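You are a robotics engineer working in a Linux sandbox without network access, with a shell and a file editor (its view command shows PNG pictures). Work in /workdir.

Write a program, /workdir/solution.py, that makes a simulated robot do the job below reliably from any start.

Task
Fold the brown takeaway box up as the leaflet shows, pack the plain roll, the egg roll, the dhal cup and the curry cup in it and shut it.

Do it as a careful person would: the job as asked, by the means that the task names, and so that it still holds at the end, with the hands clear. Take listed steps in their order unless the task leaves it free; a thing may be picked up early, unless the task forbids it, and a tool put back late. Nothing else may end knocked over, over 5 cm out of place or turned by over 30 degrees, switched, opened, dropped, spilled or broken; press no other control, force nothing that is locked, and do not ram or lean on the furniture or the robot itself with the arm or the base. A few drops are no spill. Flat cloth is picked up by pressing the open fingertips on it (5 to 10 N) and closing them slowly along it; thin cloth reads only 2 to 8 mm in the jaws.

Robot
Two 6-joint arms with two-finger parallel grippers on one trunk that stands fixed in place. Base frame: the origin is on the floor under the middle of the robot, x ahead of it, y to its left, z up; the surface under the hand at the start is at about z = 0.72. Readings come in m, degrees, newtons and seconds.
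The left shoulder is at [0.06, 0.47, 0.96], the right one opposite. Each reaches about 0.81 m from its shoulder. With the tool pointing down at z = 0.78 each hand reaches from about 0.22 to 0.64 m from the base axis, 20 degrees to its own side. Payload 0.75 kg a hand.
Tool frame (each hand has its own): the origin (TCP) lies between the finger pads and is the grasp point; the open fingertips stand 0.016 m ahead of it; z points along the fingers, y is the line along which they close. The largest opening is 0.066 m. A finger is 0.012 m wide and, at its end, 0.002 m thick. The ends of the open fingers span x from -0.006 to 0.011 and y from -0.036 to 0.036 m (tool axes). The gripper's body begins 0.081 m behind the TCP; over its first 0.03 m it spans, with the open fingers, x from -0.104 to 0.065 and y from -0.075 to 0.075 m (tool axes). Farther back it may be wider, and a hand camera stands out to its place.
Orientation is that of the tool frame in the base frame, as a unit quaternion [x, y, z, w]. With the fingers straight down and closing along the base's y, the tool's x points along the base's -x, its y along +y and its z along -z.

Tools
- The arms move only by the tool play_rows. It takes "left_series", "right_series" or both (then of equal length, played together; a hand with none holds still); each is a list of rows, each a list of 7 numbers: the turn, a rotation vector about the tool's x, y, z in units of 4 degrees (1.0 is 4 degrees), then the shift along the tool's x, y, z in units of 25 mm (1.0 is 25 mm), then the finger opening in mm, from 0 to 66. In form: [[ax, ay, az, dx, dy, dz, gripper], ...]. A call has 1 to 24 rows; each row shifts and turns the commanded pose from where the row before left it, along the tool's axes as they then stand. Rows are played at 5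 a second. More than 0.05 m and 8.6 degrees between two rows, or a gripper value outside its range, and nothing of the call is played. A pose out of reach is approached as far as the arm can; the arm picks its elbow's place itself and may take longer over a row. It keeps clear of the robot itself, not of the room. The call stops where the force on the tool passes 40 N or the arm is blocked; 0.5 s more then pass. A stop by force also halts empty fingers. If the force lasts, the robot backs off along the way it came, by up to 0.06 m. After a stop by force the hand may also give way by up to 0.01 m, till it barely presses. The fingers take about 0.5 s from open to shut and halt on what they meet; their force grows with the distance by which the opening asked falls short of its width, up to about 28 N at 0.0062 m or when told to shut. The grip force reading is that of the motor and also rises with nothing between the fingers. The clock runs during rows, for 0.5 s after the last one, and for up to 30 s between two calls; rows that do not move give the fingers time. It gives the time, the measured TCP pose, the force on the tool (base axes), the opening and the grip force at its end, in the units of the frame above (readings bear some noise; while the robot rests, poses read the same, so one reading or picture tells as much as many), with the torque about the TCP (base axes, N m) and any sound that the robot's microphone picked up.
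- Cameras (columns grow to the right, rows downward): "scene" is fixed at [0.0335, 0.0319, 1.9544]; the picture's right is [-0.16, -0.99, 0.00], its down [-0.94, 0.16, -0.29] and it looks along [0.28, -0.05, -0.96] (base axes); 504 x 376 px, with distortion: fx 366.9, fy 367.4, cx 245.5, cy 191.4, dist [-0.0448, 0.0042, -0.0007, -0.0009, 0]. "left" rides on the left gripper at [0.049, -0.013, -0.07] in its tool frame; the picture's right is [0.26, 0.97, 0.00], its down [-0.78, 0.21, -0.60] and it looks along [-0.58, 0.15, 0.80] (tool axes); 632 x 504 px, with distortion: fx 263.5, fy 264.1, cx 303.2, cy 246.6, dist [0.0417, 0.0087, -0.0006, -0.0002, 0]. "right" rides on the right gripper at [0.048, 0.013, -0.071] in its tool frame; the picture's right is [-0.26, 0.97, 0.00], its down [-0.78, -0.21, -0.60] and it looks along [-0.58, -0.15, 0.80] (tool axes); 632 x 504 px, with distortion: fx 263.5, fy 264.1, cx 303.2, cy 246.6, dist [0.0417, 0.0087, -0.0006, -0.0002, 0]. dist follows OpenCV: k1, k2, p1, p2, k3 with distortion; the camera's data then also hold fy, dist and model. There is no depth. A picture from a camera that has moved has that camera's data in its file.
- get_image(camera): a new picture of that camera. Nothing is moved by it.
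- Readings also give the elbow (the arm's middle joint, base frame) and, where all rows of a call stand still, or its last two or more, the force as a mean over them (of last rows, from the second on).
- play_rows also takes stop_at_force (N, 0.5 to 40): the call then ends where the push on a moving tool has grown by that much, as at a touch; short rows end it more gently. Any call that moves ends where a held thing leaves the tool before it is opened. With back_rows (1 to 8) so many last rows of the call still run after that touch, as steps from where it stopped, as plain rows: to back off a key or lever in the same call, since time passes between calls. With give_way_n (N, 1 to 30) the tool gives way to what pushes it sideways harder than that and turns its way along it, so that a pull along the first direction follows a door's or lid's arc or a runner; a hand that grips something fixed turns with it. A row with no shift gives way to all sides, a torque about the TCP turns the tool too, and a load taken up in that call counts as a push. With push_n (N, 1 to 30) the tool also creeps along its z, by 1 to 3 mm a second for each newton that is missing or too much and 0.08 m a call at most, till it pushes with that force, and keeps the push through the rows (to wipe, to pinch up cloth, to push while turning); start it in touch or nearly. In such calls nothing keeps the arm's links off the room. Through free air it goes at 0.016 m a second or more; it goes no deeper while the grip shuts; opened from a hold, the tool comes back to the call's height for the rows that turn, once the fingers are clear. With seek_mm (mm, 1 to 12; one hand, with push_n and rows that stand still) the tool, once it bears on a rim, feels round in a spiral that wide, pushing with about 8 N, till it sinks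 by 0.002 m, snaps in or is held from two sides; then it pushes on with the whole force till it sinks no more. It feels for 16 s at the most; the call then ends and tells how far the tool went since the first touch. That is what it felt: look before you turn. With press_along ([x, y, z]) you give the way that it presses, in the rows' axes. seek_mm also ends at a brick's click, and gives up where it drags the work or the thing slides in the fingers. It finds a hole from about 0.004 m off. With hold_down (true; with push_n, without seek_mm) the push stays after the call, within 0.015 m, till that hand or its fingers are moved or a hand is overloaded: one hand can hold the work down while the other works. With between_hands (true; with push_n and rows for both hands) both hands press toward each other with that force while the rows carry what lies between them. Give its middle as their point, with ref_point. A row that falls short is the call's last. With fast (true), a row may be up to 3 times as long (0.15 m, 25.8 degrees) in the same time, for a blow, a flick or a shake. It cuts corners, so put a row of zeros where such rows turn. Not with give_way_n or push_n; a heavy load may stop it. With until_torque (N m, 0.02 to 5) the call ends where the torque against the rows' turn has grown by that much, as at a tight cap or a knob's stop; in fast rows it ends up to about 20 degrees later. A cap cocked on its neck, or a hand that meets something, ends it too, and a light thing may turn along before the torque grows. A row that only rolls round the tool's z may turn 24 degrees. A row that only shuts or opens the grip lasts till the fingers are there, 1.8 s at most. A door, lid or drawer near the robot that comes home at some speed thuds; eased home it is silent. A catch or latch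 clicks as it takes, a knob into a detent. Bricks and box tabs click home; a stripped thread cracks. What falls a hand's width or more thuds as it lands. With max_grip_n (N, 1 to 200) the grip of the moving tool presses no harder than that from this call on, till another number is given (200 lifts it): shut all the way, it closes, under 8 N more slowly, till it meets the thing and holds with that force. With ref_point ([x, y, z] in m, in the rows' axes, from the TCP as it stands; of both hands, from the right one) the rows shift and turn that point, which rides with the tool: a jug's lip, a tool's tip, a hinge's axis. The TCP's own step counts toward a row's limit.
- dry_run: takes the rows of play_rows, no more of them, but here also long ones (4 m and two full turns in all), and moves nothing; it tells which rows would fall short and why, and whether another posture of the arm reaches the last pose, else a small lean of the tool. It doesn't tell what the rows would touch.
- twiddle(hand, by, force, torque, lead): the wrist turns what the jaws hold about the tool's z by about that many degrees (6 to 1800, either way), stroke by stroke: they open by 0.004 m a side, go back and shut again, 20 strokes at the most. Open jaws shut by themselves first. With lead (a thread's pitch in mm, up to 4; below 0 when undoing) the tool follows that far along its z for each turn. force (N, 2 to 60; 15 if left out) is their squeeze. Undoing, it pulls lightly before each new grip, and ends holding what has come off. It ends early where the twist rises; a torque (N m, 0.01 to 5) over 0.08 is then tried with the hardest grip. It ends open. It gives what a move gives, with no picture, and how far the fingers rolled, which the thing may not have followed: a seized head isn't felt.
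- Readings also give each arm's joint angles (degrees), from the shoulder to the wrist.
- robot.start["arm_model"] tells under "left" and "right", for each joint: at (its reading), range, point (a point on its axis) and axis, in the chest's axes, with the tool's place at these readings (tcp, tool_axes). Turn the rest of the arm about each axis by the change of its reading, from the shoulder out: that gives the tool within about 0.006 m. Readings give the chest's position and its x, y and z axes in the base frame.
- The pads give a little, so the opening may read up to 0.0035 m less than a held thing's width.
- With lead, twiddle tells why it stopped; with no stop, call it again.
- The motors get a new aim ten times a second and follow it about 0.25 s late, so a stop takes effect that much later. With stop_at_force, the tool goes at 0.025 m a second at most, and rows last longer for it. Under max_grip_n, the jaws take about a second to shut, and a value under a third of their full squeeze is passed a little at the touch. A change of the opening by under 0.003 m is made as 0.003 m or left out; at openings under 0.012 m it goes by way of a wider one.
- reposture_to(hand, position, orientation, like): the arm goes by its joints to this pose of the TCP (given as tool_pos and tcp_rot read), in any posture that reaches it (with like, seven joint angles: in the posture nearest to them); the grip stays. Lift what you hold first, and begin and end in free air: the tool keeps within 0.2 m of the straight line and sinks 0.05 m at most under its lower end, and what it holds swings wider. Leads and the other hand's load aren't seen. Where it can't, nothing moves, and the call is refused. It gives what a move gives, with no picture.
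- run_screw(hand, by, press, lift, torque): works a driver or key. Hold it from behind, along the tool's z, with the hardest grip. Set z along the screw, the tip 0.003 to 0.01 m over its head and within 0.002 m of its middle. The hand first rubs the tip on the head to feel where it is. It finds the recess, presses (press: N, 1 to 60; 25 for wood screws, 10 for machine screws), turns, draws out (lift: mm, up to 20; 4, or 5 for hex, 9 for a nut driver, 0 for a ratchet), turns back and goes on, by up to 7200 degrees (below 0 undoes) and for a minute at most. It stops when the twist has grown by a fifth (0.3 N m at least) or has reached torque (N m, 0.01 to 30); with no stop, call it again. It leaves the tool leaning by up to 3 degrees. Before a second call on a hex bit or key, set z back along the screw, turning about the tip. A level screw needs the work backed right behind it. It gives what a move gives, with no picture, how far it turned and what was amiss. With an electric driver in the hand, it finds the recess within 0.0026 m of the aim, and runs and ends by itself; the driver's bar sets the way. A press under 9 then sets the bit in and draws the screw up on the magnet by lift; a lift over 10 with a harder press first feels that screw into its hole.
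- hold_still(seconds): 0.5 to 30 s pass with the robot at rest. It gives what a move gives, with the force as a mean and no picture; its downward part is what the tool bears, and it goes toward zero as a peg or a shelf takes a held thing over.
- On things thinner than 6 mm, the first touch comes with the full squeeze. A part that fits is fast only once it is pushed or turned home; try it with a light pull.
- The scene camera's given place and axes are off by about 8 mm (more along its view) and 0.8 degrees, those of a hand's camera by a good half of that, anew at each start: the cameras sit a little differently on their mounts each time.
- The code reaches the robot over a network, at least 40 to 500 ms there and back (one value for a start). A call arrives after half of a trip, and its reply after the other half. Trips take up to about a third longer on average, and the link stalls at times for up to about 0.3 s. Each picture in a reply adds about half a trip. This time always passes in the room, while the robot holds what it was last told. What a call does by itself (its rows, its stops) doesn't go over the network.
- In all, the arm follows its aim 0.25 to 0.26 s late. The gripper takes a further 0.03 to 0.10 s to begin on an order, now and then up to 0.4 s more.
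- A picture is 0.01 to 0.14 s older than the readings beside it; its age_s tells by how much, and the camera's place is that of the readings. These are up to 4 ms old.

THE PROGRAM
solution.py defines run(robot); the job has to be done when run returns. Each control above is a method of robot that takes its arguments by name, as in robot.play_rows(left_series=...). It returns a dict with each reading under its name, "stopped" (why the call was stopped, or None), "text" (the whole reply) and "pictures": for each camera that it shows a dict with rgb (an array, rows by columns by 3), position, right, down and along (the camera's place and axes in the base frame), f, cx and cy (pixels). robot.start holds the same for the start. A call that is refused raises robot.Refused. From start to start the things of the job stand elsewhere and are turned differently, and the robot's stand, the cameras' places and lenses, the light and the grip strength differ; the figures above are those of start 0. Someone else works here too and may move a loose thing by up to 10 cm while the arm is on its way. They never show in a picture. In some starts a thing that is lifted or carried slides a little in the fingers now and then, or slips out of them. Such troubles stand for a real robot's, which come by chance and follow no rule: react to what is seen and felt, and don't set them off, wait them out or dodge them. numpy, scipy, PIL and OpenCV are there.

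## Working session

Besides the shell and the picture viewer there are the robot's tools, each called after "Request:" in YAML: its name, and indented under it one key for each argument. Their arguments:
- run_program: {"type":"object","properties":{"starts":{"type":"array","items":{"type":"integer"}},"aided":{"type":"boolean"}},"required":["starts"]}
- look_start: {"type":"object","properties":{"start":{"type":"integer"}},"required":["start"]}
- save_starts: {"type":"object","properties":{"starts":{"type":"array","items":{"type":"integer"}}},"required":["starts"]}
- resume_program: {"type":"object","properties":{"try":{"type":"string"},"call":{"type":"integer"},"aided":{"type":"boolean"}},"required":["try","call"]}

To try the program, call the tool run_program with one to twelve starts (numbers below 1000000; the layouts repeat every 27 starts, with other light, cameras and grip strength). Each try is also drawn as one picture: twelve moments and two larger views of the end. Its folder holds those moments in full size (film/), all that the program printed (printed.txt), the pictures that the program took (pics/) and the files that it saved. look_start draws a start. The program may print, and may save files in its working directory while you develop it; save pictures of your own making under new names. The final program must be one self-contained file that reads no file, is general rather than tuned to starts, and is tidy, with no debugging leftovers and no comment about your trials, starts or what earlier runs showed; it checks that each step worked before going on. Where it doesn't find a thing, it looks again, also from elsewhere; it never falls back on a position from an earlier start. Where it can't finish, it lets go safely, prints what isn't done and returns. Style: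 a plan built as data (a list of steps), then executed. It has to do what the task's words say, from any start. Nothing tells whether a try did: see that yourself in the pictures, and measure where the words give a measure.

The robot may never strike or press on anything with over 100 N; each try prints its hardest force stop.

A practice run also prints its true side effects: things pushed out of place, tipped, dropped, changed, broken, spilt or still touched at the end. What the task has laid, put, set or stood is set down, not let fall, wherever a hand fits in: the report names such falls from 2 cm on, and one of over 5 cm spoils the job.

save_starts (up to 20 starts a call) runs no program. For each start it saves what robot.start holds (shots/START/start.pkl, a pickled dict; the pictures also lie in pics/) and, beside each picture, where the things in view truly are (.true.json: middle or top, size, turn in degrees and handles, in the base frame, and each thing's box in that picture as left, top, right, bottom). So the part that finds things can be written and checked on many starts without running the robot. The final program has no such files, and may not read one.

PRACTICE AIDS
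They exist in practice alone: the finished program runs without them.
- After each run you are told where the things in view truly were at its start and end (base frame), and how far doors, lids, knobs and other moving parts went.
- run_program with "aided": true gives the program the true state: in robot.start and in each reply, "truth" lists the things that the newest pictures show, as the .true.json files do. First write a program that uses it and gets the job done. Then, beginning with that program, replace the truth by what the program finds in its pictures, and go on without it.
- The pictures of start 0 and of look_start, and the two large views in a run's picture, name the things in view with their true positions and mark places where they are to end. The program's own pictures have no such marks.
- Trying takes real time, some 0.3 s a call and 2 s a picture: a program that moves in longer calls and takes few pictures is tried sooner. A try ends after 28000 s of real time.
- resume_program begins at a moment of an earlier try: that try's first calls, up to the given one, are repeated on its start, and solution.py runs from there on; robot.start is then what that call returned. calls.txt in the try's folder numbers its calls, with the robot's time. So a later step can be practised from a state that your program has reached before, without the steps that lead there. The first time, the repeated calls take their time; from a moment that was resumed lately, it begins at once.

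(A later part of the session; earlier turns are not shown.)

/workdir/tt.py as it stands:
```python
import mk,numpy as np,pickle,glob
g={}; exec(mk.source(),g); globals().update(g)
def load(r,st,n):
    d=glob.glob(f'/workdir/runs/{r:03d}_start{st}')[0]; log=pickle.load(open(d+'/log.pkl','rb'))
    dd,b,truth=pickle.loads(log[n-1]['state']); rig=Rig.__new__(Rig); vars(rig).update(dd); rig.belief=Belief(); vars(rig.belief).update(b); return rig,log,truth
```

```bash
cd /workdir && cat src/d_track.py src/e_world.py && sed -n 195,261p src/f_rig.py
```

```text
# ---------------------------------------------------------------- the fingers in a hand's own picture

TIP = np.array([0.0038, 0.0, 0.016])  # middle of the fingertips' ends in the tool's frame
MOUNT_DOUBT = np.r_[0.003, 0.003, 0.0055, np.radians([0.3, 0.3, 0.3])]


def finger_edges(opening):
    """Points on the fingers' outline as their own camera sees it, and the outline's direction there."""
    points, ways = [], []
    for side in (-1, 1):
        corners = np.array([(-0.0168, 0.004, -0.03), (-0.0012, -0.0001, 0.016), (0.0088, -0.0001, 0.016),
                            (0.0088, 0.0014, 0.016), (0.0137, 0.0117, -0.008)])
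        corners[:, 1] = side * (corners[:, 1] + opening / 2)
        for a, b, shares in ((0, 1, np.linspace(0.05, 0.95, 14)), (1, 2, np.linspace(0.2, 0.8, 6)),
                             (3, 4, np.linspace(0.1, 0.95, 10))):
            points += [corners[a] + (corners[b] - corners[a]) * share for share in shares]
            ways += [unit(corners[b] - corners[a]) * side] * len(shares)
    return np.array(points), np.array(ways)


def find_mount(picture, mount, opening):
    """The camera's true frame on the tool, from the open fingers, and the misfit in pixels."""
    points, ways = finger_edges(opening)
    six = np.zeros(6)

    def pixels(six, points=points):
        return picture.project(apply(inverse(mount @ nudge(six)), points))

    for reach in (40, 25, 10, 4, 3):
        at = pixels(six)
        across = unit(pixels(six, points + ways * 1e-4) - at)[:, ::-1] * (1, -1)
        steps = np.arange(-reach, reach + 0.1, 0.5)
        shade = sample(np.minimum(picture.grey, 100) if reach > 5 else picture.grey,
                       at[:, None] + across[:, None] * steps[:, None])
        offset, strength = peak(np.gradient(shade, axis=1), steps)
        found = at + across * offset[:, None]
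        for _ in range(3):
            miss = ((pixels(six) - found) * across).sum(axis=1)
            J = np.stack([((pixels(six + step) - pixels(six)) * across).sum(axis=1) / 1e-6
                          for step in np.eye(6) * 1e-6], axis=1)
            weight = (strength > 3) / (1 + (5 * miss / reach) ** 2) / (0.75 if reach < 5 else 12)
            six = six - np.linalg.solve(J.T @ (J * weight[:, None]) + np.diag(MOUNT_DOUBT ** -2),
                                        J.T @ (weight * miss) + six / MOUNT_DOUBT ** 2)
    return mount @ nudge(six), float(np.mean(np.minimum(np.abs(miss), 3)))


def finger_mask(picture, mount, opening):
    """Where a hand's fingers stand in its own picture."""
    mask = np.zeros(picture.grey.shape, np.uint8)
    for side in (-1, 1):
        corners = np.array([(-0.0012, 0, 0.016), (0.0088, 0, 0.016), (0.0088, 0.0014, 0.016), (0.0137, 0.0117, -0.008),
                            (0.016, 0.03, -0.03), (0.016, 0.035, -0.055), (-0.04, 0.004, -0.085), (-0.04, 0.06, -0.085)])
        corners[:, 1] = side * (corners[:, 1] + opening / 2)
        cv2.fillConvexPoly(mask, cv2.convexHull(picture.project(apply(inverse(mount), corners)).astype(np.int32)), 1)
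    return mask


# ---------------------------------------------------------------- the box in a picture

def covers(name, points):
    """Which points of the flat blank lie on this panel."""
    def within(loop):
        a, b = loop[:, None, :2], np.roll(loop, -1, axis=0)[:, None, :2]
        spans = (a[..., 1] > points[:, 1]) != (b[..., 1] > points[:, 1])
        rise = np.where(b[..., 1] == a[..., 1], 1, b[..., 1] - a[..., 1])
        cross = a[..., 0] + (points[:, 1] - a[..., 1]) * (b[..., 0] - a[..., 0]) / rise
        return (spans & (points[:, 0] < cross)).sum(axis=0) % 2 == 1
    on = within(OUTLINES[name])
    return on & ~within(SLOTS[0]) & ~within(SLOTS[1]) if name == "floor" else on


def edge_samples(spacing=0.005):
    """Points along the panels' edges: panel, place, direction of the edge, the way out of the card, and whether it is cut."""
    rows = []
    for index, name in enumerate(PANELS):
        for loop in [OUTLINES[name]] + (SLOTS if name == "floor" else []):
            for a, b in zip(loop, np.roll(loop, -1, axis=0)):
                length = np.linalg.norm(b - a)
                if length > 0.008:
                    way, count = (b - a) / length, int(round(length / spacing))
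                    rows += [[index, *(a + (b - a) * share), *way, way[1], -way[0], 0.0] for share in (np.arange(count) + 0.5) / count]
    rows = np.array(rows)
    cut = ~np.any([covers(name, rows[:, 1:3] + rows[:, 7:9] * 0.0008) for name in PANELS], axis=0)
    return rows[:, 0].astype(int), rows[:, 1:4], rows[:, 4:7], rows[:, 7:10], cut


EDGE_PANEL, EDGE_POINT, EDGE_WAY, EDGE_OUT, EDGE_CUT = edge_samples()
EDGE_FLUTED = EDGE_CUT & (np.abs(EDGE_WAY[:, 1]) > 0.7)  # cuts across the flutes show as dark, dashed lines
HANGS_ON = np.zeros((len(PANELS), len(CREASES)), bool)
for _k, _name in enumerate(CREASES):
    HANGS_ON[_k + 1] = HANGS_ON[list(PANELS).index(PANELS[_name][0])]
    HANGS_ON[_k + 1, _k] = True


def first_hit(frames, eye, rays):
    """For rays from the eye, in the box's frame: how many of their lengths away the card is."""
    depth = np.full(len(rays), np.inf)
    for name in PANELS:
        back = inverse(frames[name])
        origin, ways = apply(back, eye), rays @ back[:3, :3].T
        t = -origin[2] / np.where(np.abs(ways[:, 2]) < 1e-9, 1e-9, ways[:, 2])
        hit = (t > 0) & (t < depth) & covers(name, origin[:2] + ways[:, :2] * t[:, None])
        depth[hit] = t[hit]
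    return depth


def posed(frames, panels, vectors, weight=1.0):
    """Points (or directions, with weight 0) of the flat blank, carried along with their panels."""
    F = np.array([frames[name] for name in PANELS])[panels]
    return np.einsum("nij,nj->ni", F[:, :3, :3], vectors) + weight * F[:, :3, 3]


class Outline:
    """Where the edges of the box are to show in a picture: against the background, or as fluted cuts."""

    def __init__(self, picture, view, frames, among):
        index = np.flatnonzero(among)
        panel, eye = EDGE_PANEL[index], inverse(view)[:3, 3]
        middle = posed(frames, panel, EDGE_POINT[index])
        way, out = posed(frames, panel, EDGE_WAY[index], 0), posed(frames, panel, EDGE_OUT[index], 0)
        distance = np.linalg.norm(middle - eye, axis=1)
        aside = unit(np.cross(way, middle - eye))
        aside *= np.where((aside * out).sum(axis=1) < 0, -1, 1)[:, None]
        facing = (out * (eye - middle)).sum(axis=1) / distance
        fluted = EDGE_FLUTED[index] & (facing * CARD * picture.f[0] / distance > 1.8) & (out[:, 2] > 0.3)
        fluted &= first_hit(frames, eye, middle + out * 0.002 - eye) > 1
        face = np.sign((np.cross(out, way) * aside).sum(axis=1)) * ~fluted
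        flat = EDGE_POINT[index] + UP * (face * CARD / 2)[:, None]
        points = posed(frames, panel, flat)
        clear = np.isinf(first_hit(frames, eye, points + aside * (distance * 0.006 + 0.0012 * ~EDGE_CUT[index])[:, None] - eye))
        at = picture.project(apply(view, points))
        along = (picture.project(apply(view, points + way * 1e-4)) - at) * 10 + 1e-9  # pixels for a millimetre
        across = unit(along)[:, ::-1] * (1, -1)
        across *= np.sign(((picture.project(apply(view, points + aside * 1e-4)) - at) * across).sum(axis=1))[:, None]
        use = (fluted | clear) & (apply(view, points)[:, 2] > 0.03) & picture.inside(at, 4)
        use &= sample(picture.hidden, at[None])[0] < 0.01
        self.picture, self.index, self.flat, self.fluted = picture, index[use], flat[use], fluted[use]
        self.at, self.along, self.across = at[use], along[use], across[use]

    def evidence(self, steps):
        """How clearly each edge shows that many pixels outward of its place; 1 is clear."""
        picture, line = self.picture, self.at[:, None] + self.across[:, None] * steps[:, None]
        ridge = np.mean([sample(picture.flutes, line + self.along[:, None] * mm) for mm in (-3, -1.5, 0, 1.5, 3)], axis=0)
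        step = sample(picture.warmth, line - self.across[:, None] * 1.5) - sample(picture.warmth, line + self.across[:, None] * 1.5)
        shown = (sample(picture.hidden, line) < 0.01) & picture.inside(line)
        return np.where(self.fluted[:, None], ridge / 0.25, step / 0.08) * shown


# ---------------------------------------------------------------- what is believed about the arms and the box

FAIR_MATCH, GOOD_MATCH = 0.55, 0.7  # shares of the outline that have to show
UNSURE = 5.0  # a crease whose angle is in doubt by more degrees is sought anew
OFFSETS = {"left": slice(0, 6), "right": slice(6, 12), "scene": slice(12, 18)}
BOX, FOLDS, UNKNOWNS = slice(18, 24), slice(24, 24 + len(CREASES)), 24 + len(CREASES)


class Belief:
    """A Kalman filter over the joints' true offsets, the scene camera's, the box's place and its fold angles."""

    def __init__(self):
        self.x = np.zeros(UNKNOWNS)
        joints = np.radians([2.0, 1.0, 1.0, 3.5, 2.5, 3.0])
        self.P = np.diag(np.r_[joints, joints, 0.006, 0.006, 0.01, np.radians([0.7] * 3),
                               0.02, 0.02, 0.001, 0.002, 0.002, 0.1, [0.002] * len(CREASES)] ** 2)
        self.mounts, self.held = {}, np.zeros(len(CREASES), bool)

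    def box(self, x=None):
        six = (self.x if x is None else x)[BOX]
        return frame(rotation(UP * six[5]) @ rotation([six[3], six[4], 0]), six[:3] + UP * (TABLE + CARD / 2))

    def angles(self, x=None):
        return dict(zip(CREASES, np.degrees((self.x if x is None else x)[FOLDS])))

    def doubt(self, name):
        index = FOLDS.start + CREASES.index(name)
        return np.degrees(np.sqrt(self.P[index, index]))

    def forget(self, index, value, doubt):
        self.P[index, :] = self.P[:, index] = 0
        self.x[index], self.P[index, index] = value, doubt ** 2

    def place_box(self, T, shift=0.01, degrees=3.0):
        for k, value, doubt in ((0, T[0, 3], shift), (1, T[1, 3], shift), (5, np.radians(yaw_of(T)), np.radians(degrees))):
            self.forget(BOX.start + k, value, doubt)

    def unsettle(self, shift=0.008, degrees=2.5):
        """The box has been handled: it may have moved, and its bent creases with it."""
        doubts = np.r_[shift, shift, 0, 0, 0, np.radians(degrees), np.where(np.abs(self.x[FOLDS]) > 0.15, 0.035, 0.005) * ~self.held]
        self.P[BOX.start:, BOX.start:] += np.diag(doubts ** 2)

    def loosen(self, hand):
        """The offsets of an arm change a little with its posture."""
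        self.P[OFFSETS[hand], OFFSETS[hand]] += np.diag(np.radians([0.1, 0.15, 0.15, 0.15, 0.15, 0.15]) ** 2)

    def expect(self, name, degrees, doubt=10.0):
        self.forget(FOLDS.start + CREASES.index(name), np.radians(degrees), np.radians(doubt))

    def lock(self, angles):
        """The tabs hold these creases from now on."""
        for name, degrees in angles.items():
            self.expect(name, degrees, 0.5)
            self.held[CREASES.index(name)] = True

    def tool(self, hand, q, x=None):
        return links(hand, q + (self.x if x is None else x)[OFFSETS[hand]])[0]

    def eye(self, camera, picture, q, x=None):
        x = self.x if x is None else x
        if camera == "scene":
            return picture.pose @ nudge(x[OFFSETS[camera]])
        return self.tool(camera, q, x) @ self.mounts[camera]

    def feel(self, hand, q, local, height, doubt=0.0008):
        """Takes in that a point of the tool rests at a known height."""
        def level(x):
            return apply(self.tool(hand, q, x), local)[2]

        J = np.array([(level(self.x + step) - level(self.x)) / 1e-6 for step in np.eye(UNKNOWNS) * 1e-6])
        gain = self.P @ J / (J @ self.P @ J + doubt ** 2)
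        self.x, self.P = self.x + gain * (height - level(self.x)), self.P - np.outer(gain, J @ self.P)

    def see_box(self, camera, picture, q, reach, least):
        """Fits the box to a picture, after seeking it that far around, and tells whether it fits."""
        angles, moved = self.angles(), {name: self.doubt(name) for name in CREASES if self.doubt(name) > UNSURE}
        unsure = HANGS_ON[EDGE_PANEL][:, [CREASES.index(name) for name in moved]].any(axis=1)
        fits = []
        for shift in [(0, 0)] + [(-1, 0), (1, 0), (0, -1), (0, 1)] * bool(moved and not reach):
            sight = Sight(self, camera, picture, q)
            sight.x[BOX][:2] += 0.012 * np.array(shift)
            if reach:
                sight.seek(reach)
            sight.fit((15, 10, 5) if any(shift) else (30, 20, 10, 5), ~unsure)
            for name in moved:
                sight.scan(name)
            fits.append((sight.fit((10, 6, 3, 3), EDGE_PANEL >= 0) - 0.02 * any(shift), sight))
            if fits[0][0] > 0.95:
                break
        match, sight = max(fits, key=lambda fit: fit[0])
        if match > least:
            self.x, self.P = sight.x[:UNKNOWNS], np.linalg.inv(sight.certainty)[:UNKNOWNS, :UNKNOWNS]
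            for name, doubt in moved.items():
                if not sight.shows(name):
                    self.expect(name, angles[name], doubt)
        return match > least


class Sight:
    """The fit of a belief to one picture. Six more unknowns take up the camera's own small error."""

    def __init__(self, belief, camera, picture, q):
        self.belief, self.camera, self.picture, self.q = belief, camera, picture, q
        jitter = np.r_[[0.0007] * 3, [0.002] * 3] * (0.1 if camera == "scene" else 1)
        self.prior = np.diag(np.r_[np.zeros(UNKNOWNS), jitter ** -2.0])
        self.prior[:UNKNOWNS, :UNKNOWNS] = np.linalg.inv(belief.P)
        self.expected = np.r_[belief.x, np.zeros(6)]
        self.x, self.certainty = self.expected.copy(), self.prior
        self.sought = self.matched = np.zeros(0, int)

    def view(self, x):
        return inverse(self.belief.eye(self.camera, self.picture, self.q, x) @ nudge(x[UNKNOWNS:])) @ self.belief.box(x)

    def outline(self, x, among):
        return Outline(self.picture, self.view(x), panel_frames(self.belief.angles(x)), among)

    def seek(self, reach):
        """Sets the box where the picture's colours put it."""
        box, eye = self.belief.box(), self.belief.eye(self.camera, self.picture, self.q)
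        marks = box_marks(self.belief.angles(), apply(inverse(box), eye[:3, 3]))
        spread = 180 if self.camera == "scene" else 30
        found, _ = TopView(self.picture, eye, box[:2, 3], reach, 0.005, margin=0.35).find(marks, yaw_of(box) + np.arange(-spread, spread, 5), CARD / 2)
        self.x[BOX.start + np.array([0, 1, 5])] = *found[:2, 3], np.radians(yaw_of(found))

    def scan(self, name):
        """Sets a crease to the angle at which the edges of what hangs on it show best."""
        k, steps = CREASES.index(name), np.arange(-2.5, 2.6, 0.5)
        expected, doubt = np.degrees(self.expected[FOLDS.start + k]), self.belief.doubt(name)
        low, high = (-45, 103) if "ear" in name else (-4, 125)

        def merit(angle):
            self.x[FOLDS.start + k] = np.radians(angle)
            outline = self.outline(self.x, HANGS_ON[EDGE_PANEL, k])
            if len(outline.index) == 0:
                return 0.0
            shown = np.clip(outline.evidence(steps), 0, 1) * (1 - (steps / 5) ** 2)
            return (shown.max(axis=1) - 0.45).sum() - min(0.5 * ((angle - expected) / doubt) ** 2, 12)

        self.x[FOLDS.start + k] = np.radians(max(np.arange(low, min(high, expected + 35), 1.5), key=merit))

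    def shows(self, name):
        """Whether enough of what hangs on a crease was matched to tell its angle. An ear shows only from near by."""
        sought, matched = (HANGS_ON[EDGE_PANEL[index], CREASES.index(name)].sum() for index in (self.sought, self.matched))
        near = "ear" not in name or np.linalg.norm(apply(self.view(self.x) @ panel_frames(self.belief.angles())[name], crease(name)[0])) < 0.22
        return near and matched >= max(5, 0.55 * sought)

    def fit(self, reaches, among):
        """Draws the outline onto the edges found within fewer and fewer pixels. Returns the share that matches."""
        picture = self.picture
        rigid = np.r_[OFFSETS[self.camera], BOX, UNKNOWNS:UNKNOWNS + 6]
        for reach in reaches:
            outline = self.outline(self.x, among & ((EDGE_PANEL != 0) | (reach < 6)))
            if len(outline.index) < 10:
                return 0.0
            steps = np.arange(-reach, reach + 0.1, 0.5)
            offset, strength = peak(outline.evidence(steps) * np.exp(-0.5 * (steps / reach) ** 2), steps)
            use = strength > 0.4
            if use.sum() < 10:
                return 0.0
            found, across = (outline.at + outline.across * offset[:, None])[use], outline.across[use]
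            flat, index = outline.flat[use], outline.index[use]
            scale = max(0.6, reach / 5) * np.where(EDGE_CUT[index], 1, 1.6)
            for _ in range(3):
                x, V, frames = self.x, self.view(self.x), panel_frames(self.belief.angles(self.x))
                points = posed(frames, EDGE_PANEL[index], flat)
                seen = apply(V, points)
                at = picture.project(seen)
                miss = ((at - found) * across).sum(axis=1)
                slope = np.stack([((picture.project(seen + step) - at) * across).sum(axis=1) / 1e-6
                                  for step in np.eye(3) * 1e-6], axis=1)
                J = np.zeros((len(miss), len(x)))
                for k in rigid:
                    J[:, k] = ((apply(self.view(x + 1e-6 * (np.arange(len(x)) == k)), points) - seen) * slope).sum(axis=1) / 1e-6
                for k, name in enumerate(CREASES):
                    pivot, axis = crease(name)
                    swing = np.cross(frames[name][:3, :3] @ axis, points - apply(frames[name], pivot))
                    J[:, FOLDS.start + k] = (swing @ V[:3, :3].T * slope).sum(axis=1) * HANGS_ON[EDGE_PANEL[index], k]
                weight = 1 / (scale ** 2 + miss ** 2) / 4
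                self.certainty = J.T @ (J * weight[:, None]) + self.prior
                self.x = x - np.linalg.solve(self.certainty, J.T @ (weight * miss) + self.prior @ (x - self.expected))
            self.sought, self.matched = outline.index, index[np.abs(miss) < 2.5 * scale]
        return len(self.matched) / len(self.sought)
        def above(T):
            return raised(T, max(0.0, TABLE + clear - apply(T, TIP)[2]))

        q, _ = self.posture(hand, [above(T), T])
        if q is None:
            raise Trouble(f"the {hand} hand does not reach there")
        up = self.solve(hand, line(self.aimed(hand), above(self.aimed(hand))))
        start = up[-1] if up else self.aim[hand]
        count = int(np.abs(q - start).max() / np.radians(6.5)) + 1
        over = self.solve(hand, [above(self.belief.tool(hand, p)) for p in np.linspace(start, q, count + 1)[1:]], start)
        over = over or list(np.linspace(start, q, count + 1)[1:])
        path = (up or []) + over + self.solve(hand, line(above(T), T), q)
        openings = np.full(len(path), self.opening[hand] if opening is None else opening)
        openings[:len(up or [])] = self.opening[hand]
        self.follow(hand, path, openings, **options)
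        self.trim(hand)
        self.belief.loosen(hand)

    def park(self, hand):
        """Takes a hand to its own side, out of the scene camera's way."""
        place = tip_at(pointing(X_AXIS, 90), (0.33, np.sign(SHOULDERS[hand][1]) * 0.58, TABLE + 0.26))
        if np.linalg.norm(gap(self.aimed(hand), place)[:3]) > 0.06:
            self.travel(hand, place, OPEN, 0.24)

    def view(self, hand, target, options):
        """Turns a hand's camera on a point; the options are level ways to look, elevations of the tool and distances."""
        def pose(option):
            way, elevation, distance = option
            return tip_at(pointing(unit(way), elevation), target, self.belief.mounts[hand][:3, 3] + distance * unit([-0.36, 0, 0.93]))

        self.travel(hand, pose(self.choose(hand, options, lambda option: [pose(option)])), OPEN, 0.16)

    def picture(self, camera):
        picture = Picture(self.robot.get_image(camera=camera)["pictures"][camera])
        if camera in self.belief.mounts:
            picture.hide(finger_mask(picture, self.belief.mounts[camera], self.width(camera)))
        return picture

    def posture_for(self, camera):
        return None if camera == "scene" else self.joints(camera)

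    def eye(self, camera, picture):
        return self.belief.eye(camera, picture, self.posture_for(camera))

    def glance(self, camera, moved=None, picture=None, reaches=(0.0,), least=GOOD_MATCH):
        """Fits the box to a picture and tells whether it fits; `moved` gives the angles at which creases that were just worked should rest."""
        for name, angle in (moved or {}).items():
            self.belief.expect(name, angle, 20 if abs(angle - self.belief.angles()[name]) > 6 else 7)
        picture, q = picture or self.picture(camera), self.posture_for(camera)
        return any(self.belief.see_box(camera, picture, q, reach, least) for reach in reaches)

    def look(self, camera, moved=None, picture=None, reach=0.0):
        if not self.glance(camera, moved, picture, (reach, 0.04), FAIR_MATCH):
            raise Trouble("the box does not show as it should")

    def review(self, moved=None, camera="left"):
        """Looks at the box after handling it; from higher up if it does not show well from where the hand is."""
        self.belief.unsettle()
        if not self.glance(camera, moved, reaches=(0.0, 0.04)) or any(self.belief.doubt(name) > 4 for name in moved or ()):
            self.belief.unsettle(0.02, 8)
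            self.overlook(camera)
            self.look(camera, moved, reach=0.08)

    def overlook(self, hand):
        middle = self.belief.box()[:3, 3]
        way = (middle - SHOULDERS[hand]) * (1, 1, 0)
        self.view(hand, middle, [(way, elevation, 0.33) for elevation in (95, 85, 75, 65, 55, 45)])
```

```bash
cd /workdir && python3 ov.py 2 1.0 77/2:68 77/2:68t 77/2:77 77/2:77t; cat ov.py bench.py b2.sh
```

```text
77/2:68 m0.75 160 right side=97(69)
77/2:68t m0.17 98
77/2:77 m0.71 238 right side=96(69)
77/2:77t m0.99 234
"""ov.py cols scale run/start:call[:fit][t] ... : refit logged looks and draw the outline (green matched, red not); t = with true angles"""
import sys,copy
from tt import *
import tt
def refit(spec):
    a=spec.rstrip('t').split(':'); r,st=map(int,a[0].split('/')); n=int(a[1]); k=int(a[2]) if len(a)>2 else 0
    rig,log,tr=load(r,st,n); e=log[n-1]; before,moved,reach=e['fits'][k]; w=Belief(); vars(w).update(copy.deepcopy(before)); p=Picture(e['pic']); c=e['cam']
    if c!='scene': p.hide(finger_mask(p,w.mounts[c],rig.width(c)))
    true={k:tr.get('brown takeaway box '+k,{}).get('now',np.nan) for k in CREASES}
    if spec.endswith('t'):
        for k,v in true.items():
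            if v==v: w.expect(k,v,2)
        moved={}
    for k in moved:
        if 'side' in k and len(moved)>1: w.expect(k,w.angles()[k],7)
    got=[]; f=Sight.fit
    def fit(s,*a):
        m=f(s,*a)
        if a[0][-1]==3: got.append((m,s))
        return m
    Sight.fit=fit; w.see_box(c,p,e['q'],reach,0); Sight.fit=f
    m,s=max(got,key=lambda x:x[0]); return p,s,m,true,c
if __name__=='__main__':
    cols,sc=int(sys.argv[1]),float(sys.argv[2]); ims=[]
    for spec in sys.argv[3:]:
        p,s,m,true,c=refit(spec); o=s.outline(s.x,EDGE_PANEL>=0); im=cv2.resize(np.clip(p.rgb,0,255).astype(np.uint8)[:,:,::-1],None,fx=sc,fy=sc,interpolation=cv2.INTER_CUBIC)
        ev=o.evidence(np.arange(-2,2.1,.5)).max(axis=1)
        for at,v,fl in zip(o.at,ev,o.fluted): cv2.circle(im,tuple(((at+.5)*sc).astype(int)),2,((255,255,0) if fl else (0,255,0)) if v>.4 else ((255,0,255) if fl else (0,0,255)),-1)
        if c!='scene': im=cv2.rotate(im,cv2.ROTATE_180)
        A=s.belief.angles(s.x); print(spec,'m%.2f'%m,len(ev),*['%s=%.0f(%.0f)'%(k,A[k],v) for k,v in true.items() if abs(A[k]-v)>3]); cv2.putText(im,spec,(3,14),0,.5,(0,255,255),1); ims.append(im)
    h=max(i.shape[0] for i in ims); w=max(i.shape[1] for i in ims); M=np.zeros((-(-len(ims)//cols)*h,cols*w,3),np.uint8)
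    for k,i in enumerate(ims): M[k//cols*h:k//cols*h+i.shape[0],k%cols*w:k%cols*w+i.shape[1]]=i
    cv2.imwrite('/workdir/v/a.png',M)
"""bench.py part parts lo hi runs... : refits logged looks that had moved creases"""
import sys,copy,time,os
os.environ['OMP_NUM_THREADS']='1'
from tt import *
cv2.setNumThreads(1)
part,parts,lo,hi=map(int,sys.argv[1:5]); N=dict(all=0,bad=0,unseen=0,wrong=0,pose=0); t0=time.time()
for d in [d for r in sys.argv[5:] for d in sorted(glob.glob(f'runs/{int(r):03d}_*'))][part::parts]:
    log=pickle.load(open(d+'/log.pkl','rb')); out=[]; off=None
    for n,e in enumerate(log):
        if e['kind']!='pic' or not e['fits'] or e['cam']!='left': continue
        dd,b,tr=pickle.loads(e['state']); before,moved,reach=e['fits'][0]; c=e['cam']; tb=tr['brown takeaway box']
        if not moved or not lo<=e['step']<=hi:
            off=b['x'][18:20]-tb['centre'][:2]; continue
        w=Belief(); vars(w).update(copy.deepcopy(before)); p=Picture(e['pic']); p.hide(finger_mask(p,w.mounts[c],dd['reading'][c+'_width']))
        for k in moved:
            if 'side' in k and any('ear' in j for j in moved) and e['step']>5: w.expect(k,w.angles()[k],7)
        ok=any(w.see_box(c,p,e['q'],r,0.55 if reach>.05 else 0.7) for r in ((reach,) if reach else (0,.04))); N['all']+=1; tag=f"{n+1}{'o'*(reach>0)}"
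        if not ok: N['bad']+=1; out.append(tag+'B'); continue
        for k in moved:
            t=tr.get('brown takeaway box '+k,{}).get('now',np.nan); a=w.angles()[k]; s=''.join(x[0] for x in k.split()).upper()
            if w.doubt(k)>4: N['unseen']+=1; out.append(f'{tag}?{s}')
            elif abs(a-t)>6: N['wrong']+=1; out.append(f'{tag}!{s}{a:.0f}({t:.0f})')
        err=np.linalg.norm(w.box()[:2,3]-tb['centre'][:2]-off)
        if err>.006: N['pose']+=1; out.append(f'{tag}P{1000*err:.0f}')
    print(d[5:],*out,flush=True)
print(N,'%.0fs'%(time.time()-t0))
python3 bench.py 0 2 "$@" > /tmp/b0.txt 2>&1 & python3 bench.py 1 2 "$@" > /tmp/b1.txt 2>&1; wait; cat /tmp/b0.txt /tmp/b1.txt
```

View /workdir/v/a.png

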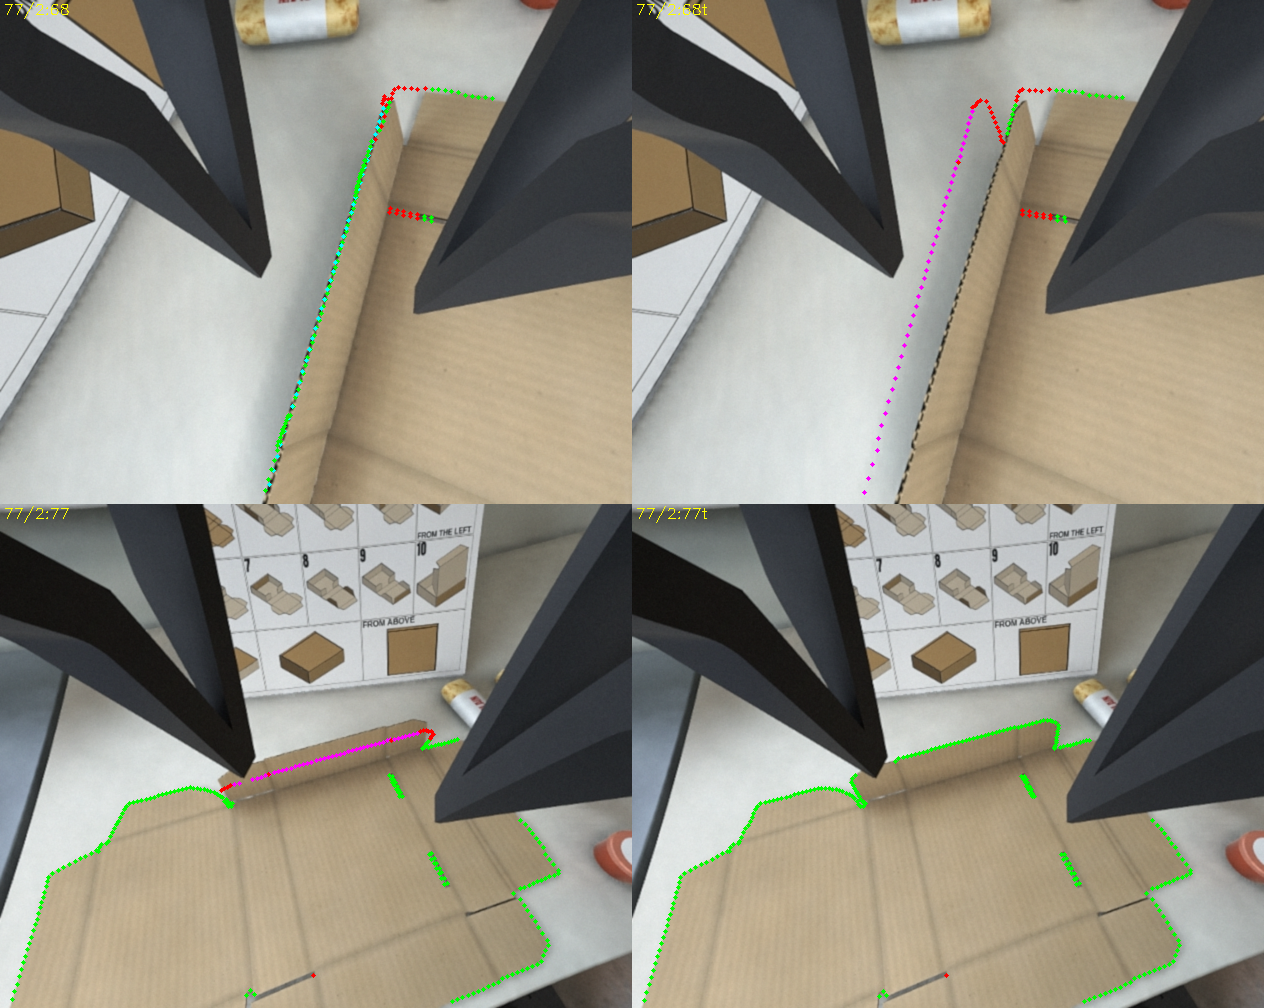

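```bash
cd /workdir && python3 sm.py 77/17 c264-376 | cut -c1-170
```

```text
#264 LOOK l m0.88 at 427,240,0 err 6,-5,-0.7 LS=81(83) RFE=86(85)? LFE=89(89)? FW=55(39)
== 12 bring the box near the right arm (after #264, 1057s)
#265 travel<bring_box l -99,1,84 e1,0,1 F1,-1,2 w40.0/0 |
#266 LOOK l m0.92 at 427,240,0 err 6,-5,-0.7 RFE=86(85)? LFE=89(89)? FW=56(39)
#267 bring_box l -99,1,31 e0,0,0 F-5,2,1 w36.1/0 |
#268 bring_box l -99,2,31 e1,2,-1 F-1,2,1 w1.8/33 | LS=90 RS=80
#269 bring_box l -99,1,32 e0,1,-1 F-2,3,2 w1.8/33 | box=408,205,1
#270 bring_box l -103,1,87 e0,1,-1 F0,0,-3 w65.8/0 | LS=85
#271 LOOK l m0.89 at 414,199,0 err 6,-6,-1.0 RFE=86(85)? LFE=89(89)? FW=56(39)
== 13 fold the wall top and the inner wall over (after #271, 1084s)
#272 travel<sweep_front l -106,10,78 e0,0,0 F-1,-1,3 w44.9/0 |
#273 LOOK l m0.99 at 414,199,0 err 6,-6,-1.0 RFE=86(85)? LFE=89(89)? FW=56(39)
#274 travel<sweep_front r -73,-214,160 e-1,0,0 F-5,-7,0 w66.0/0 |
#275 LOOK r m0.61 BAD at 415,202,0 err 7,-3,-0.6 RFE=86(85) LFE=88(89) FW=56(39)
#276 sweep_front<roll_over r -64,-191,132 e1,-1,0 F1,1,2 w0.0/26 |
#277 LOOK r m0.76 at 416,200,0 err 8,-5,-0.5 RFE=86(85)? LFE=89(89)? FW=53(39)
#278 touch_down<land l -109,9,13 e1,0,0 F-3,2,3 w39.8/0 |
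#279 touch_down<land l -112,11,5 e-1,1,0 F-3,0,16 w39.6/0 |
#280 work<pinch_upright l -101,12,4 e-6,1,0 F-8,5,26 w2.3/22 | box=404,205,1 LS=92
#281 sweep_front<roll_over r -71,-183,81 e-2,-1,-2 F-3,-5,2 w0.0/26 |
#282 sweep_front<roll_over r -53,-153,53 e5,-2,1 F-4,-11,9 w0.0/25 | box=410,216,4 FW=0 IW=46 WT=26
#283 sweep_front<roll_over r -54,-141,56 e14,-7,1 F0,-9,6 w0.0/26 | IW=59
#284 sweep<sweep_front r -74,-78,77 e-6,6,1 F-3,-8,5 w0.0/26 | FW=39 IW=78 WT=23
#285 sweep<sweep_front r -85,-69,80 e-17,13,4 F-3,-8,5 w0.0/26 | FW=47
#286 sweep<sweep_front r -105,-59,74 e-37,20,-2 F-4,-8,2 w0.0/26 | FW=21 IW=40 WT=9
#287 sweep<sweep_front r -103,-59,71 e-35,17,-4 F-5,-8,3 w0.0/26 |
#288 sweep<sweep_front r -104,-57,67 e-36,16,-8 F-5,-8,3 w0.0/25 |
#289 sweep<sweep_front r -105,-58,61 e-37,14,-12 F-4,-6,4 w0.0/25 |
#290 sweep<sweep_front r -103,-57,57 e-35,12,-15 F-2,-2,2 w0.0/26 |
#291 sweep<sweep_front r -104,-58,50 e-36,9,-20 F-6,-8,3 w0.0/26 | box=411,214,4
#292 sweep<sweep_front r -103,-59,44 e-35,6,-24 F-5,-9,4 w0.0/26 |
#293 sweep<sweep_front r -102,-57,44 e-34,4,-23 F-8,-13,7 w0.0/26 |
#294 sweep<sweep_front r -102,-57,44 e-34,1,-21 F-11,-21,12 w0.0/25 |
#295 sweep<sweep_front r -101,-56,44 e-33,2,-21 F-11,-21,10 w0.0/26 | box=412,216,4
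#296 work<release_upright l -104,12,4 e2,2,0 F5,-1,-3 w24.6/0 | box=413,217,7
#297 leave<release_upright l -107,10,92 e-1,-1,3 F0,0,-3 w24.4/0 | box=412,221,9 LS=89
#298 squeeze_front<roll_over l 28,-37,106 e-2,3,0 F-5,2,2 w30.4/0 | box=414,222,9
#299 LOOK l m0.00 BAD at 416,200,0 err 2,-22,-8.5 RFE=86(85) LFE=-45(89) FW=96(20) WT=71(9) IW=2(40)
#300 work<squeeze_front l 28,-60,80 e-1,0,0 F-4,3,2 w30.4/0 | LS=85
#301 work<squeeze_front l 30,-61,64 e0,0,-2 F-6,2,3 w30.4/0 | box=416,223,10
#302 squeeze_front<roll_over l 28,-57,56 e-2,3,-10 F-1,1,1 w30.4/0 r -88,-54,74 e-20,4,-16 F0,-1,-3 w0.0/26 | box=421,223,11
#303 squeeze_front<roll_over r -78,-160,250 e-8,4,-6 F5,6,-1 w0.0/26 |
#304 work<squeeze_front l 26,-67,37 e-4,6,-13 F-6,8,2 w50.4/0 |
#305 work<squeeze_front l 26,-56,22 e-2,2,-5 F-1,2,2 w47.4/0 |
#306 work<<lambda> l 27,-64,29 e-1,0,-2 F0,0,-3 w47.4/0 |
#307 work<<lambda> l 30,-63,33 e0,1,-2 F8,-8,-2 w47.4/0 |
#308 work<squeeze_front l 32,-61,25 e2,2,2 F8,-7,-3 w37.5/0 |
#309 work<squeeze_front l 34,-64,21 e4,3,6 F6,-5,-3 w31.5/0 |
#310 work<squeeze_front l 36,-66,17 e6,2,8 F-5,5,2 w28.3/0 |
#311 work<squeeze_front l 37,-77,21 e7,1,11 F-6,6,2 w0.0/23 |
#312 work<squeeze_front l 32,-73,1 e2,5,-1 F-2,0,14 w0.0/23 | box=421,225,11 FW=0
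#313 work<squeeze_front l 36,-78,25 e6,0,11 F-7,5,2 w0.0/26 | box=420,228,11 FW=12
#314 work<squeeze_front l 30,-71,2 e0,7,-1 F2,-2,14 w0.0/25 | box=419,230,11 FW=0
#315 work<squeeze_front l 36,-78,25 e6,0,10 F-6,5,2 w0.0/26 | FW=11
#316 work<squeeze_front l 30,-72,2 e0,6,-1 F0,0,15 w0.0/26 | box=419,232,11 FW=0
#317 work<squeeze_front l 36,-77,25 e6,1,11 F-6,6,2 w0.0/26 | FW=11
#318 work<squeeze_front l 36,-75,120 e6,2,10 F1,0,-3 w66.0/0 |
fold the wall top and the inner wall over: the tabs did not click
#319 let_go<recover l 36,-75,120 e6,2,10 F1,0,-4 w66.0/0 |
#320 let_go<recover l 33,-75,180 e3,3,10 F1,0,-3 w66.0/0 |
#321 let_go<recover r -78,-163,251 e-8,0,-5 F0,1,-2 w12.0/0 |
#322 travel<park l -87,378,268 e-1,-1,7 F4,1,2 w66.0/0 |
#323 travel<park r -57,-739,253 e-1,7,-5 F5,-2,0 w66.0/0 |
#324 travel<park r -94,-772,253 e1,4,-1 F5,-2,1 w66.0/0 |
#325 LOOK s m0.74 at 425,229,11 err 6,-2,-0.2 RFE=86(85)? LFE=89(89)? FW=90(11)? WT=72(9)? IW=13(40)?
== 13 fold the wall top and the inner wall over (after #325, 1257s)
#326 travel<roll_over l -25,50,227 e0,0,1 F-5,5,-2 w66.0/0 |
#327 LOOK l m0.80 at 427,228,11 err 8,-3,-0.3 RFE=86(85)? LFE=89(89)? RBE=85(79) FW=9(11) WT=22(9)? IW=24(40)?
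#328 travel<roll_over l -24,50,224 e0,0,0 F-5,4,-1 w66.0/0 |
#329 LOOK l m0.79 at 427,229,11 err 8,-2,-0.3 RFE=86(85)? LFE=89(89)? RBE=85(79) FW=10(11) WT=21(9)? IW=22(40)?
#330 travel<sweep_front l -105,7,82 e0,0,1 F1,-1,3 w45.1/0 |
#331 LOOK l m0.96 at 427,227,11 err 8,-4,-0.2 RFE=86(85)? LFE=89(89)? RBE=85(79) WT=21(9)? IW=22(40)?
#332 travel<sweep_front r -79,-229,121 e-4,4,0 F2,2,1 w66.0/0 |
#333 LOOK r m0.96 at 426,228,11 err 7,-3,-0.3 RFE=86(85)? LFE=89(89)? RBE=85(79) WT=21(9)? IW=22(40)?
#334 sweep_front<roll_over r -78,-213,92 e0,0,0 F2,1,3 w0.0/26 |
#335 LOOK r m0.97 at 426,228,11 err 7,-3,-0.5 RFE=86(85)? LFE=89(89)? RBE=85(79) WT=26(9)? IW=22(40)?
#336 touch_down<land l -106,14,12 e1,1,0 F-2,2,3 w40.0/0 |
#337 touch_down<land l -110,9,5 e1,-1,0 F-3,5,19 w39.6/0 | box=420,230,11
#338 work<pinch_upright l -100,9,5 e-4,-1,1 F-6,2,19 w2.5/18 | box=416,229,11 LS=92
#339 sweep_front<roll_over r -80,-204,42 e-3,1,-1 F-4,-5,3 w0.0/26 |
#340 sweep_front<roll_over r -71,-169,6 e-1,0,0 F-6,-5,3 w0.0/26 |
#341 sweep_front<roll_over r -68,-158,16 e0,1,-2 F-2,-2,-3 w0.0/26 |
#342 sweep<sweep_front r -76,-65,70 e-8,5,-3 F-7,-9,6 w0.0/26 | FW=90 IW=54 RFE=92 WT=17
#343 sweep<sweep_front r -75,-65,69 e-7,4,-3 F-6,-11,7 w0.0/26 | IW=57
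#344 sweep<sweep_front r -76,-64,67 e-8,4,-4 F-4,-10,8 w0.0/26 | IW=60 WT=20
#345 sweep<sweep_front r -76,-62,66 e-8,5,-5 F-5,-9,8 w0.0/26 | IW=66
#346 sweep<sweep_front r -97,-47,61 e-29,19,-9 F-3,-3,7 w0.0/26 | IW=77 WT=22
#347 sweep<sweep_front r -100,-46,59 e-32,19,-11 F-6,-4,6 w0.0/26 | FW=86 IW=73 RFE=89 WT=20
#348 sweep<sweep_front r -100,-46,58 e-32,19,-10 F-6,-5,8 w0.0/26 |
#349 sweep<sweep_front r -100,-45,58 e-32,18,-9 F-6,-5,10 w0.0/26 |
#350 sweep<sweep_front r -100,-45,58 e-32,18,-8 F-8,-8,12 w0.0/26 |
#351 sweep<sweep_front r -100,-44,58 e-32,19,-7 F-11,-10,15 w0.0/26 | FW=88
#352 sweep<sweep_front r -100,-43,58 e-32,19,-6 F-10,-8,15 w0.0/25 |
#353 sweep<sweep_front r -100,-43,57 e-32,18,-6 F-9,-10,15 w0.0/26 | box=418,229,11 IW=71
#354 work<release_upright l -104,8,6 e1,-2,2 F3,-2,-3 w23.7/0 | box=422,230,11 FW=86 IW=67
#355 leave<release_upright l -106,10,90 e-1,-1,1 F0,0,-4 w23.7/0 | box=430,245,19 FW=50 IW=41 LS=83 RFE=86 WT=10
#356 squeeze_front<roll_over l 28,-40,105 e-2,0,-1 F-5,2,1 w29.9/0 |
#357 LOOK l m0.00 BAD at 425,228,11 err -5,-18,-8.5 RFE=92(86) LFE=-45(90) RBE=85(79) FW=102(50) WT=59(10) IW=8(41)
#358 work<squeeze_front l 27,-59,78 e-1,0,0 F-3,2,3 w29.9/0 |
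#359 work<squeeze_front l 31,-62,68 e1,-2,2 F-2,2,2 w29.9/0 |
#360 squeeze_front<roll_over l 29,-58,57 e-1,2,-9 F1,-1,2 w29.9/0 r -76,-60,76 e-8,1,-13 F4,6,-4 w0.0/26 | box=437,246,20
#361 squeeze_front<roll_over r -95,-165,254 e1,-1,-1 F7,6,0 w0.0/26 |
#362 work<squeeze_front l 26,-67,37 e-4,6,-13 F-6,8,2 w49.9/0 | FW=31 IW=34 WT=8
#363 work<squeeze_front l 27,-58,23 e-1,2,-5 F1,-2,1 w46.7/0 | FW=34
#364 work<<lambda> l 27,-59,24 e-1,2,-3 F1,1,-4 w46.7/0 | box=438,244,20
#365 work<<lambda> l 29,-62,33 e-1,2,-2 F1,-1,-4 w46.7/0 | box=439,242,20
#366 work<squeeze_front l 31,-65,26 e1,-1,3 F5,-7,-4 w36.8/0 | FW=39
#367 work<squeeze_front l 32,-69,22 e2,-2,8 F5,-5,-4 w30.6/0 |
#368 work<squeeze_front l 35,-71,20 e5,-3,11 F-4,3,2 w30.6/0 |
#369 work<squeeze_front l 35,-81,22 e5,-3,12 F-4,7,2 w0.0/25 |
#370 work<squeeze_front l 29,-74,3 e-1,4,0 F-2,1,13 w0.0/25 | FW=31
#371 work<squeeze_front l 34,-83,27 e4,-5,13 F-4,6,1 w0.0/26 | box=441,238,20 FW=39
#372 work<squeeze_front l 28,-73,2 e-2,5,-1 F1,-1,14 w0.0/26 |
#373 work<squeeze_front l 33,-82,26 e3,-4,12 F-5,6,3 w0.0/26 |
#374 work<squeeze_front l 29,-74,2 e-1,4,-1 F-2,2,14 w0.0/26 |
#375 work<squeeze_front l 35,-81,27 e5,-3,13 F-5,6,2 w0.0/27 |
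#376 work<squeeze_front l 31,-78,121 e1,-1,11 F0,0,-3 w66.0/0 | box=444,227,20
!! <run_path>.Trouble: the tabs did not click
== end (after #376, 1430s) RS=80 LS=84 RFE=86 LFE=89 RBE=79 LBE=88 FW=39 WT=8 IW=34 BW=-0 lid=0 RLW=0 LLW=0 LF=0
```

```bash
cd /workdir && python3 sm.py 77/18 c274-312 | cut -c1-170;  python3 sm.py 77/13 c464-487 | cut -c1-170
```

```text
#274 LOOK l m0.86 at 424,271,3 err 7,-6,-0.9 LS=78(80) FW=38(38)
== 12 bring the box near the right arm (after #274, 1117s)
#275 travel<bring_box l -105,-6,83 e1,-3,0 F0,0,2 w39.9/0 |
#276 LOOK l m0.88 at 424,272,3 err 7,-5,-0.8 RS=76(73)
#277 bring_box l -98,-3,33 e1,-1,0 F-3,1,2 w35.7/0 |
#278 bring_box l -97,-2,32 e4,-2,0 F3,-4,0 w1.8/33 | box=419,278,4 LS=89
#279 bring_box l -99,2,33 e2,2,1 F-2,5,5 w1.8/33 | box=407,211,1
#280 bring_box l -106,1,90 e-1,1,3 F0,1,-3 w65.8/0 | LS=81
#281 LOOK l m0.85 at 414,205,1 err 7,-6,-0.3 RS=76(73) LFE=89(88)?
== 13 fold the wall top and the inner wall over (after #281, 1140s)
#282 travel<set_upright l 50,-15,113 e-3,0,0 F-7,4,0 w44.8/0 |
#283 travel<set_upright l 106,0,76 e0,0,0 F0,-1,2 w44.8/0 |
#284 LOOK l m0.84 at 413,206,1 err 6,-5,-0.3 LFE=89(88)?
#285 touch_down<land l 111,1,10 e0,0,0 F-3,1,2 w39.9/0 |
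#286 touch_down<land l 112,0,4 e0,0,2 F0,2,20 w40.3/1 |
#287 work<pinch_upright l 99,0,5 e3,0,3 F4,-1,11 w2.4/21 | box=410,210,2 RFE=88 RS=92
#288 work<release_upright l 106,-2,4 e0,-2,2 F-7,5,5 w23.8/1 | box=407,210,1 RFE=85 RS=80
#289 leave<release_upright l 104,-2,87 e-2,-2,1 F-1,-1,-3 w23.8/0 |
#290 LOOK l m0.91 at 413,206,0 err 6,-4,-0.6 RS=80(80) LFE=89(88)?
#291 travel<sweep_front l -90,-1,135 e0,-2,3 F5,-2,-1 w44.8/0 |
#292 travel<sweep_front l -105,9,79 e0,0,0 F0,0,3 w44.8/0 |
#293 LOOK l m0.94 at 413,205,0 err 6,-5,-0.6 LFE=89(88)?
#294 travel<sweep_front r -73,-219,140 e-1,2,0 F0,2,2 w66.1/0 |
#295 LOOK r m0.87 at 411,206,0 err 4,-4,-0.7 LFE=89(88)?
#296 sweep_front<roll_over r -66,-200,110 e0,0,0 F2,2,3 w0.0/26 |
#297 LOOK r m0.87 at 411,206,0 err 4,-4,-0.8 LFE=89(88)?
#298 touch_down<land l -107,9,14 e1,0,0 F-2,1,4 w39.5/0 |
#299 touch_down<land l -110,11,5 e1,1,0 F-1,4,18 w39.2/0 |
#300 work<pinch_upright l -100,11,5 e0,0,0 F1,-1,0 w3.5/2 | box=405,209,1 LS=91 >> row 6 : the force on the tool passed its limit at 40 N (the readings are from after the
fold the wall top and the inner wall over: a move was stopped: row 6 : the force on the tool passed its limit at 40 N (the readings are from after the stop)
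#301 let_go<recover l -100,11,5 e0,0,0 F2,-2,-3 w15.4/0 | box=410,209,1 LS=81
#302 let_go<recover l -96,39,60 e-2,2,2 F3,-1,-4 w15.4/0 |
#303 let_go<recover r -65,-202,110 e0,-2,-2 F-2,-1,0 w11.9/0 |
#304 let_go<recover r -66,-239,162 e-1,3,8 F4,5,-3 w11.9/0 |
#305 travel<park l -65,325,254 e-4,0,1 F0,0,-4 w65.8/0 |
#306 travel<park l -83,375,260 e-1,0,0 F0,-1,-2 w65.8/0 |
#307 travel<park r -54,-743,253 e-1,4,-2 F5,-2,1 w66.1/0 |
#308 travel<park r -87,-780,257 e1,4,-1 F5,-2,1 w66.1/0 |
#309 LOOK s m0.91 at 413,205,0 err 2,-5,-0.5 LFE=89(89)?
== 13 fold the wall top and the inner wall over (after #309, 1232s)
#310 travel<sweep_front l -111,12,77 e-1,0,0 F1,-1,2 w44.8/0 |
#311 LOOK l m0.97 at 413,205,0 err 2,-5,-0.5 LFE=89(89)?
#312 travel<sweep_front r -74,-220,142 e-1,2,2 F1,1,2 w66.1/0 |
#464 LOOK l m1.00 at 483,272,2 err -6,1,0.2 RBE=59(59)? LBE=85(84)? LF=53(52)
== 19 set the box square (after #464, 1872s)
#465 travel<bring_box l 46,123,112 e-1,3,3 F-5,1,0 w39.4/0 |
#466 travel<bring_box l 3,-76,88 e1,1,2 F0,-1,3 w39.4/0 |
#467 LOOK l m0.76 at 485,272,2 err -4,1,0.3 RBE=59(59)? LBE=85(84)?
#468 bring_box l 3,-75,32 e1,1,0 F1,-1,3 w36.4/0 |
#469 bring_box l -1,-79,32 e-1,-1,0 F-5,4,2 w8.4/33 | box=487,269,2
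#470 bring_box l 1,-79,32 e1,0,1 F7,-4,-3 w8.4/33 | box=469,282,-1
#471 bring_box l -1,-79,86 e-1,0,0 F0,1,-4 w65.8/0 |
#472 LOOK l m0.76 at 467,284,-0 err -2,2,0.8 RBE=59(59)? LBE=85(84)?
== 20 fold the back wall up (after #472, 1899s)
#473 travel<tilt_back l -2,-74,87 e-1,2,-1 F-6,3,1 w34.9/0 |
#474 travel<tilt_back l 0,-78,84 e0,0,0 F2,-2,2 w34.9/0 |
#475 LOOK l m0.81 at 467,283,-0 err -2,1,1.0 RBE=59(59)? LBE=85(84)?
#476 tilt_back l -1,-78,24 e0,0,0 F0,1,2 w34.9/0 |
#477 tilt_back l 0,-78,17 e0,0,3 F-4,3,8 w8.3/33 | WT=82
#478 tilt_back l 4,56,198 e0,0,0 F2,3,7 w23.6/33 | box=473,364,836,-3,61 BW=7 RBE=60 >> row 23 : the force on the tool passed its limit at 40 N (the readings are from aft
fold the back wall up: a move was stopped: row 23 : the force on the tool passed its limit at 40 N (the readings are from after the stop)
#479 let_go<recover l 2,51,195 e-2,-4,-3 F4,2,-1 w35.5/0 | box=484,319,0 BW=0 IW=96
#480 let_go<recover r -137,-860,258 e-2,4,1 F0,0,0 w65.5/0 |
#481 travel<park l -142,291,257 e-2,-2,-1 F5,2,1 w65.5/0 | lid=19
#482 LOOK s m0.93 at 485,321,-0 err 1,2,-0.2 RBE=59(60)? LBE=85(84)? lid=-0(19) RLW=89(93) LF=55(51)
== 20 fold the back wall up (after #482, 1937s)
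#483 travel<tilt_back l -5,-76,72 e-2,1,-4 F-5,4,1 w34.7/0 |
#484 LOOK l m0.66 at 485,321,-0 err 1,2,-0.1 RBE=59(60)? LBE=85(84)? IW=100(96)
#485 tilt_back l 4,-77,22 e1,0,-1 F1,0,2 w34.7/0 |
#486 tilt_back l 1,-77,15 e1,1,1 F1,0,8 w8.3/33 |
#487 tilt_back l 7,56,203 e0,0,0 F2,4,6 w19.8/33 | box=490,398,840,-1,65 BW=7 WT=84 >> row 23 : the force on the tool passed its limit at 41 N (the readings are from afte
!! <run_path>.Stopped: a move was stopped: row 23 : the force on the tool passed its limit at 41 N (the readings are from after the stop)
== end (after #487, 1961s) RS=89 LS=89 RFE=90 LFE=90 RBE=61 LBE=84 FW=90 WT=84 IW=96 BW=7 lid=19 RLW=93 LLW=97 LF=51
```

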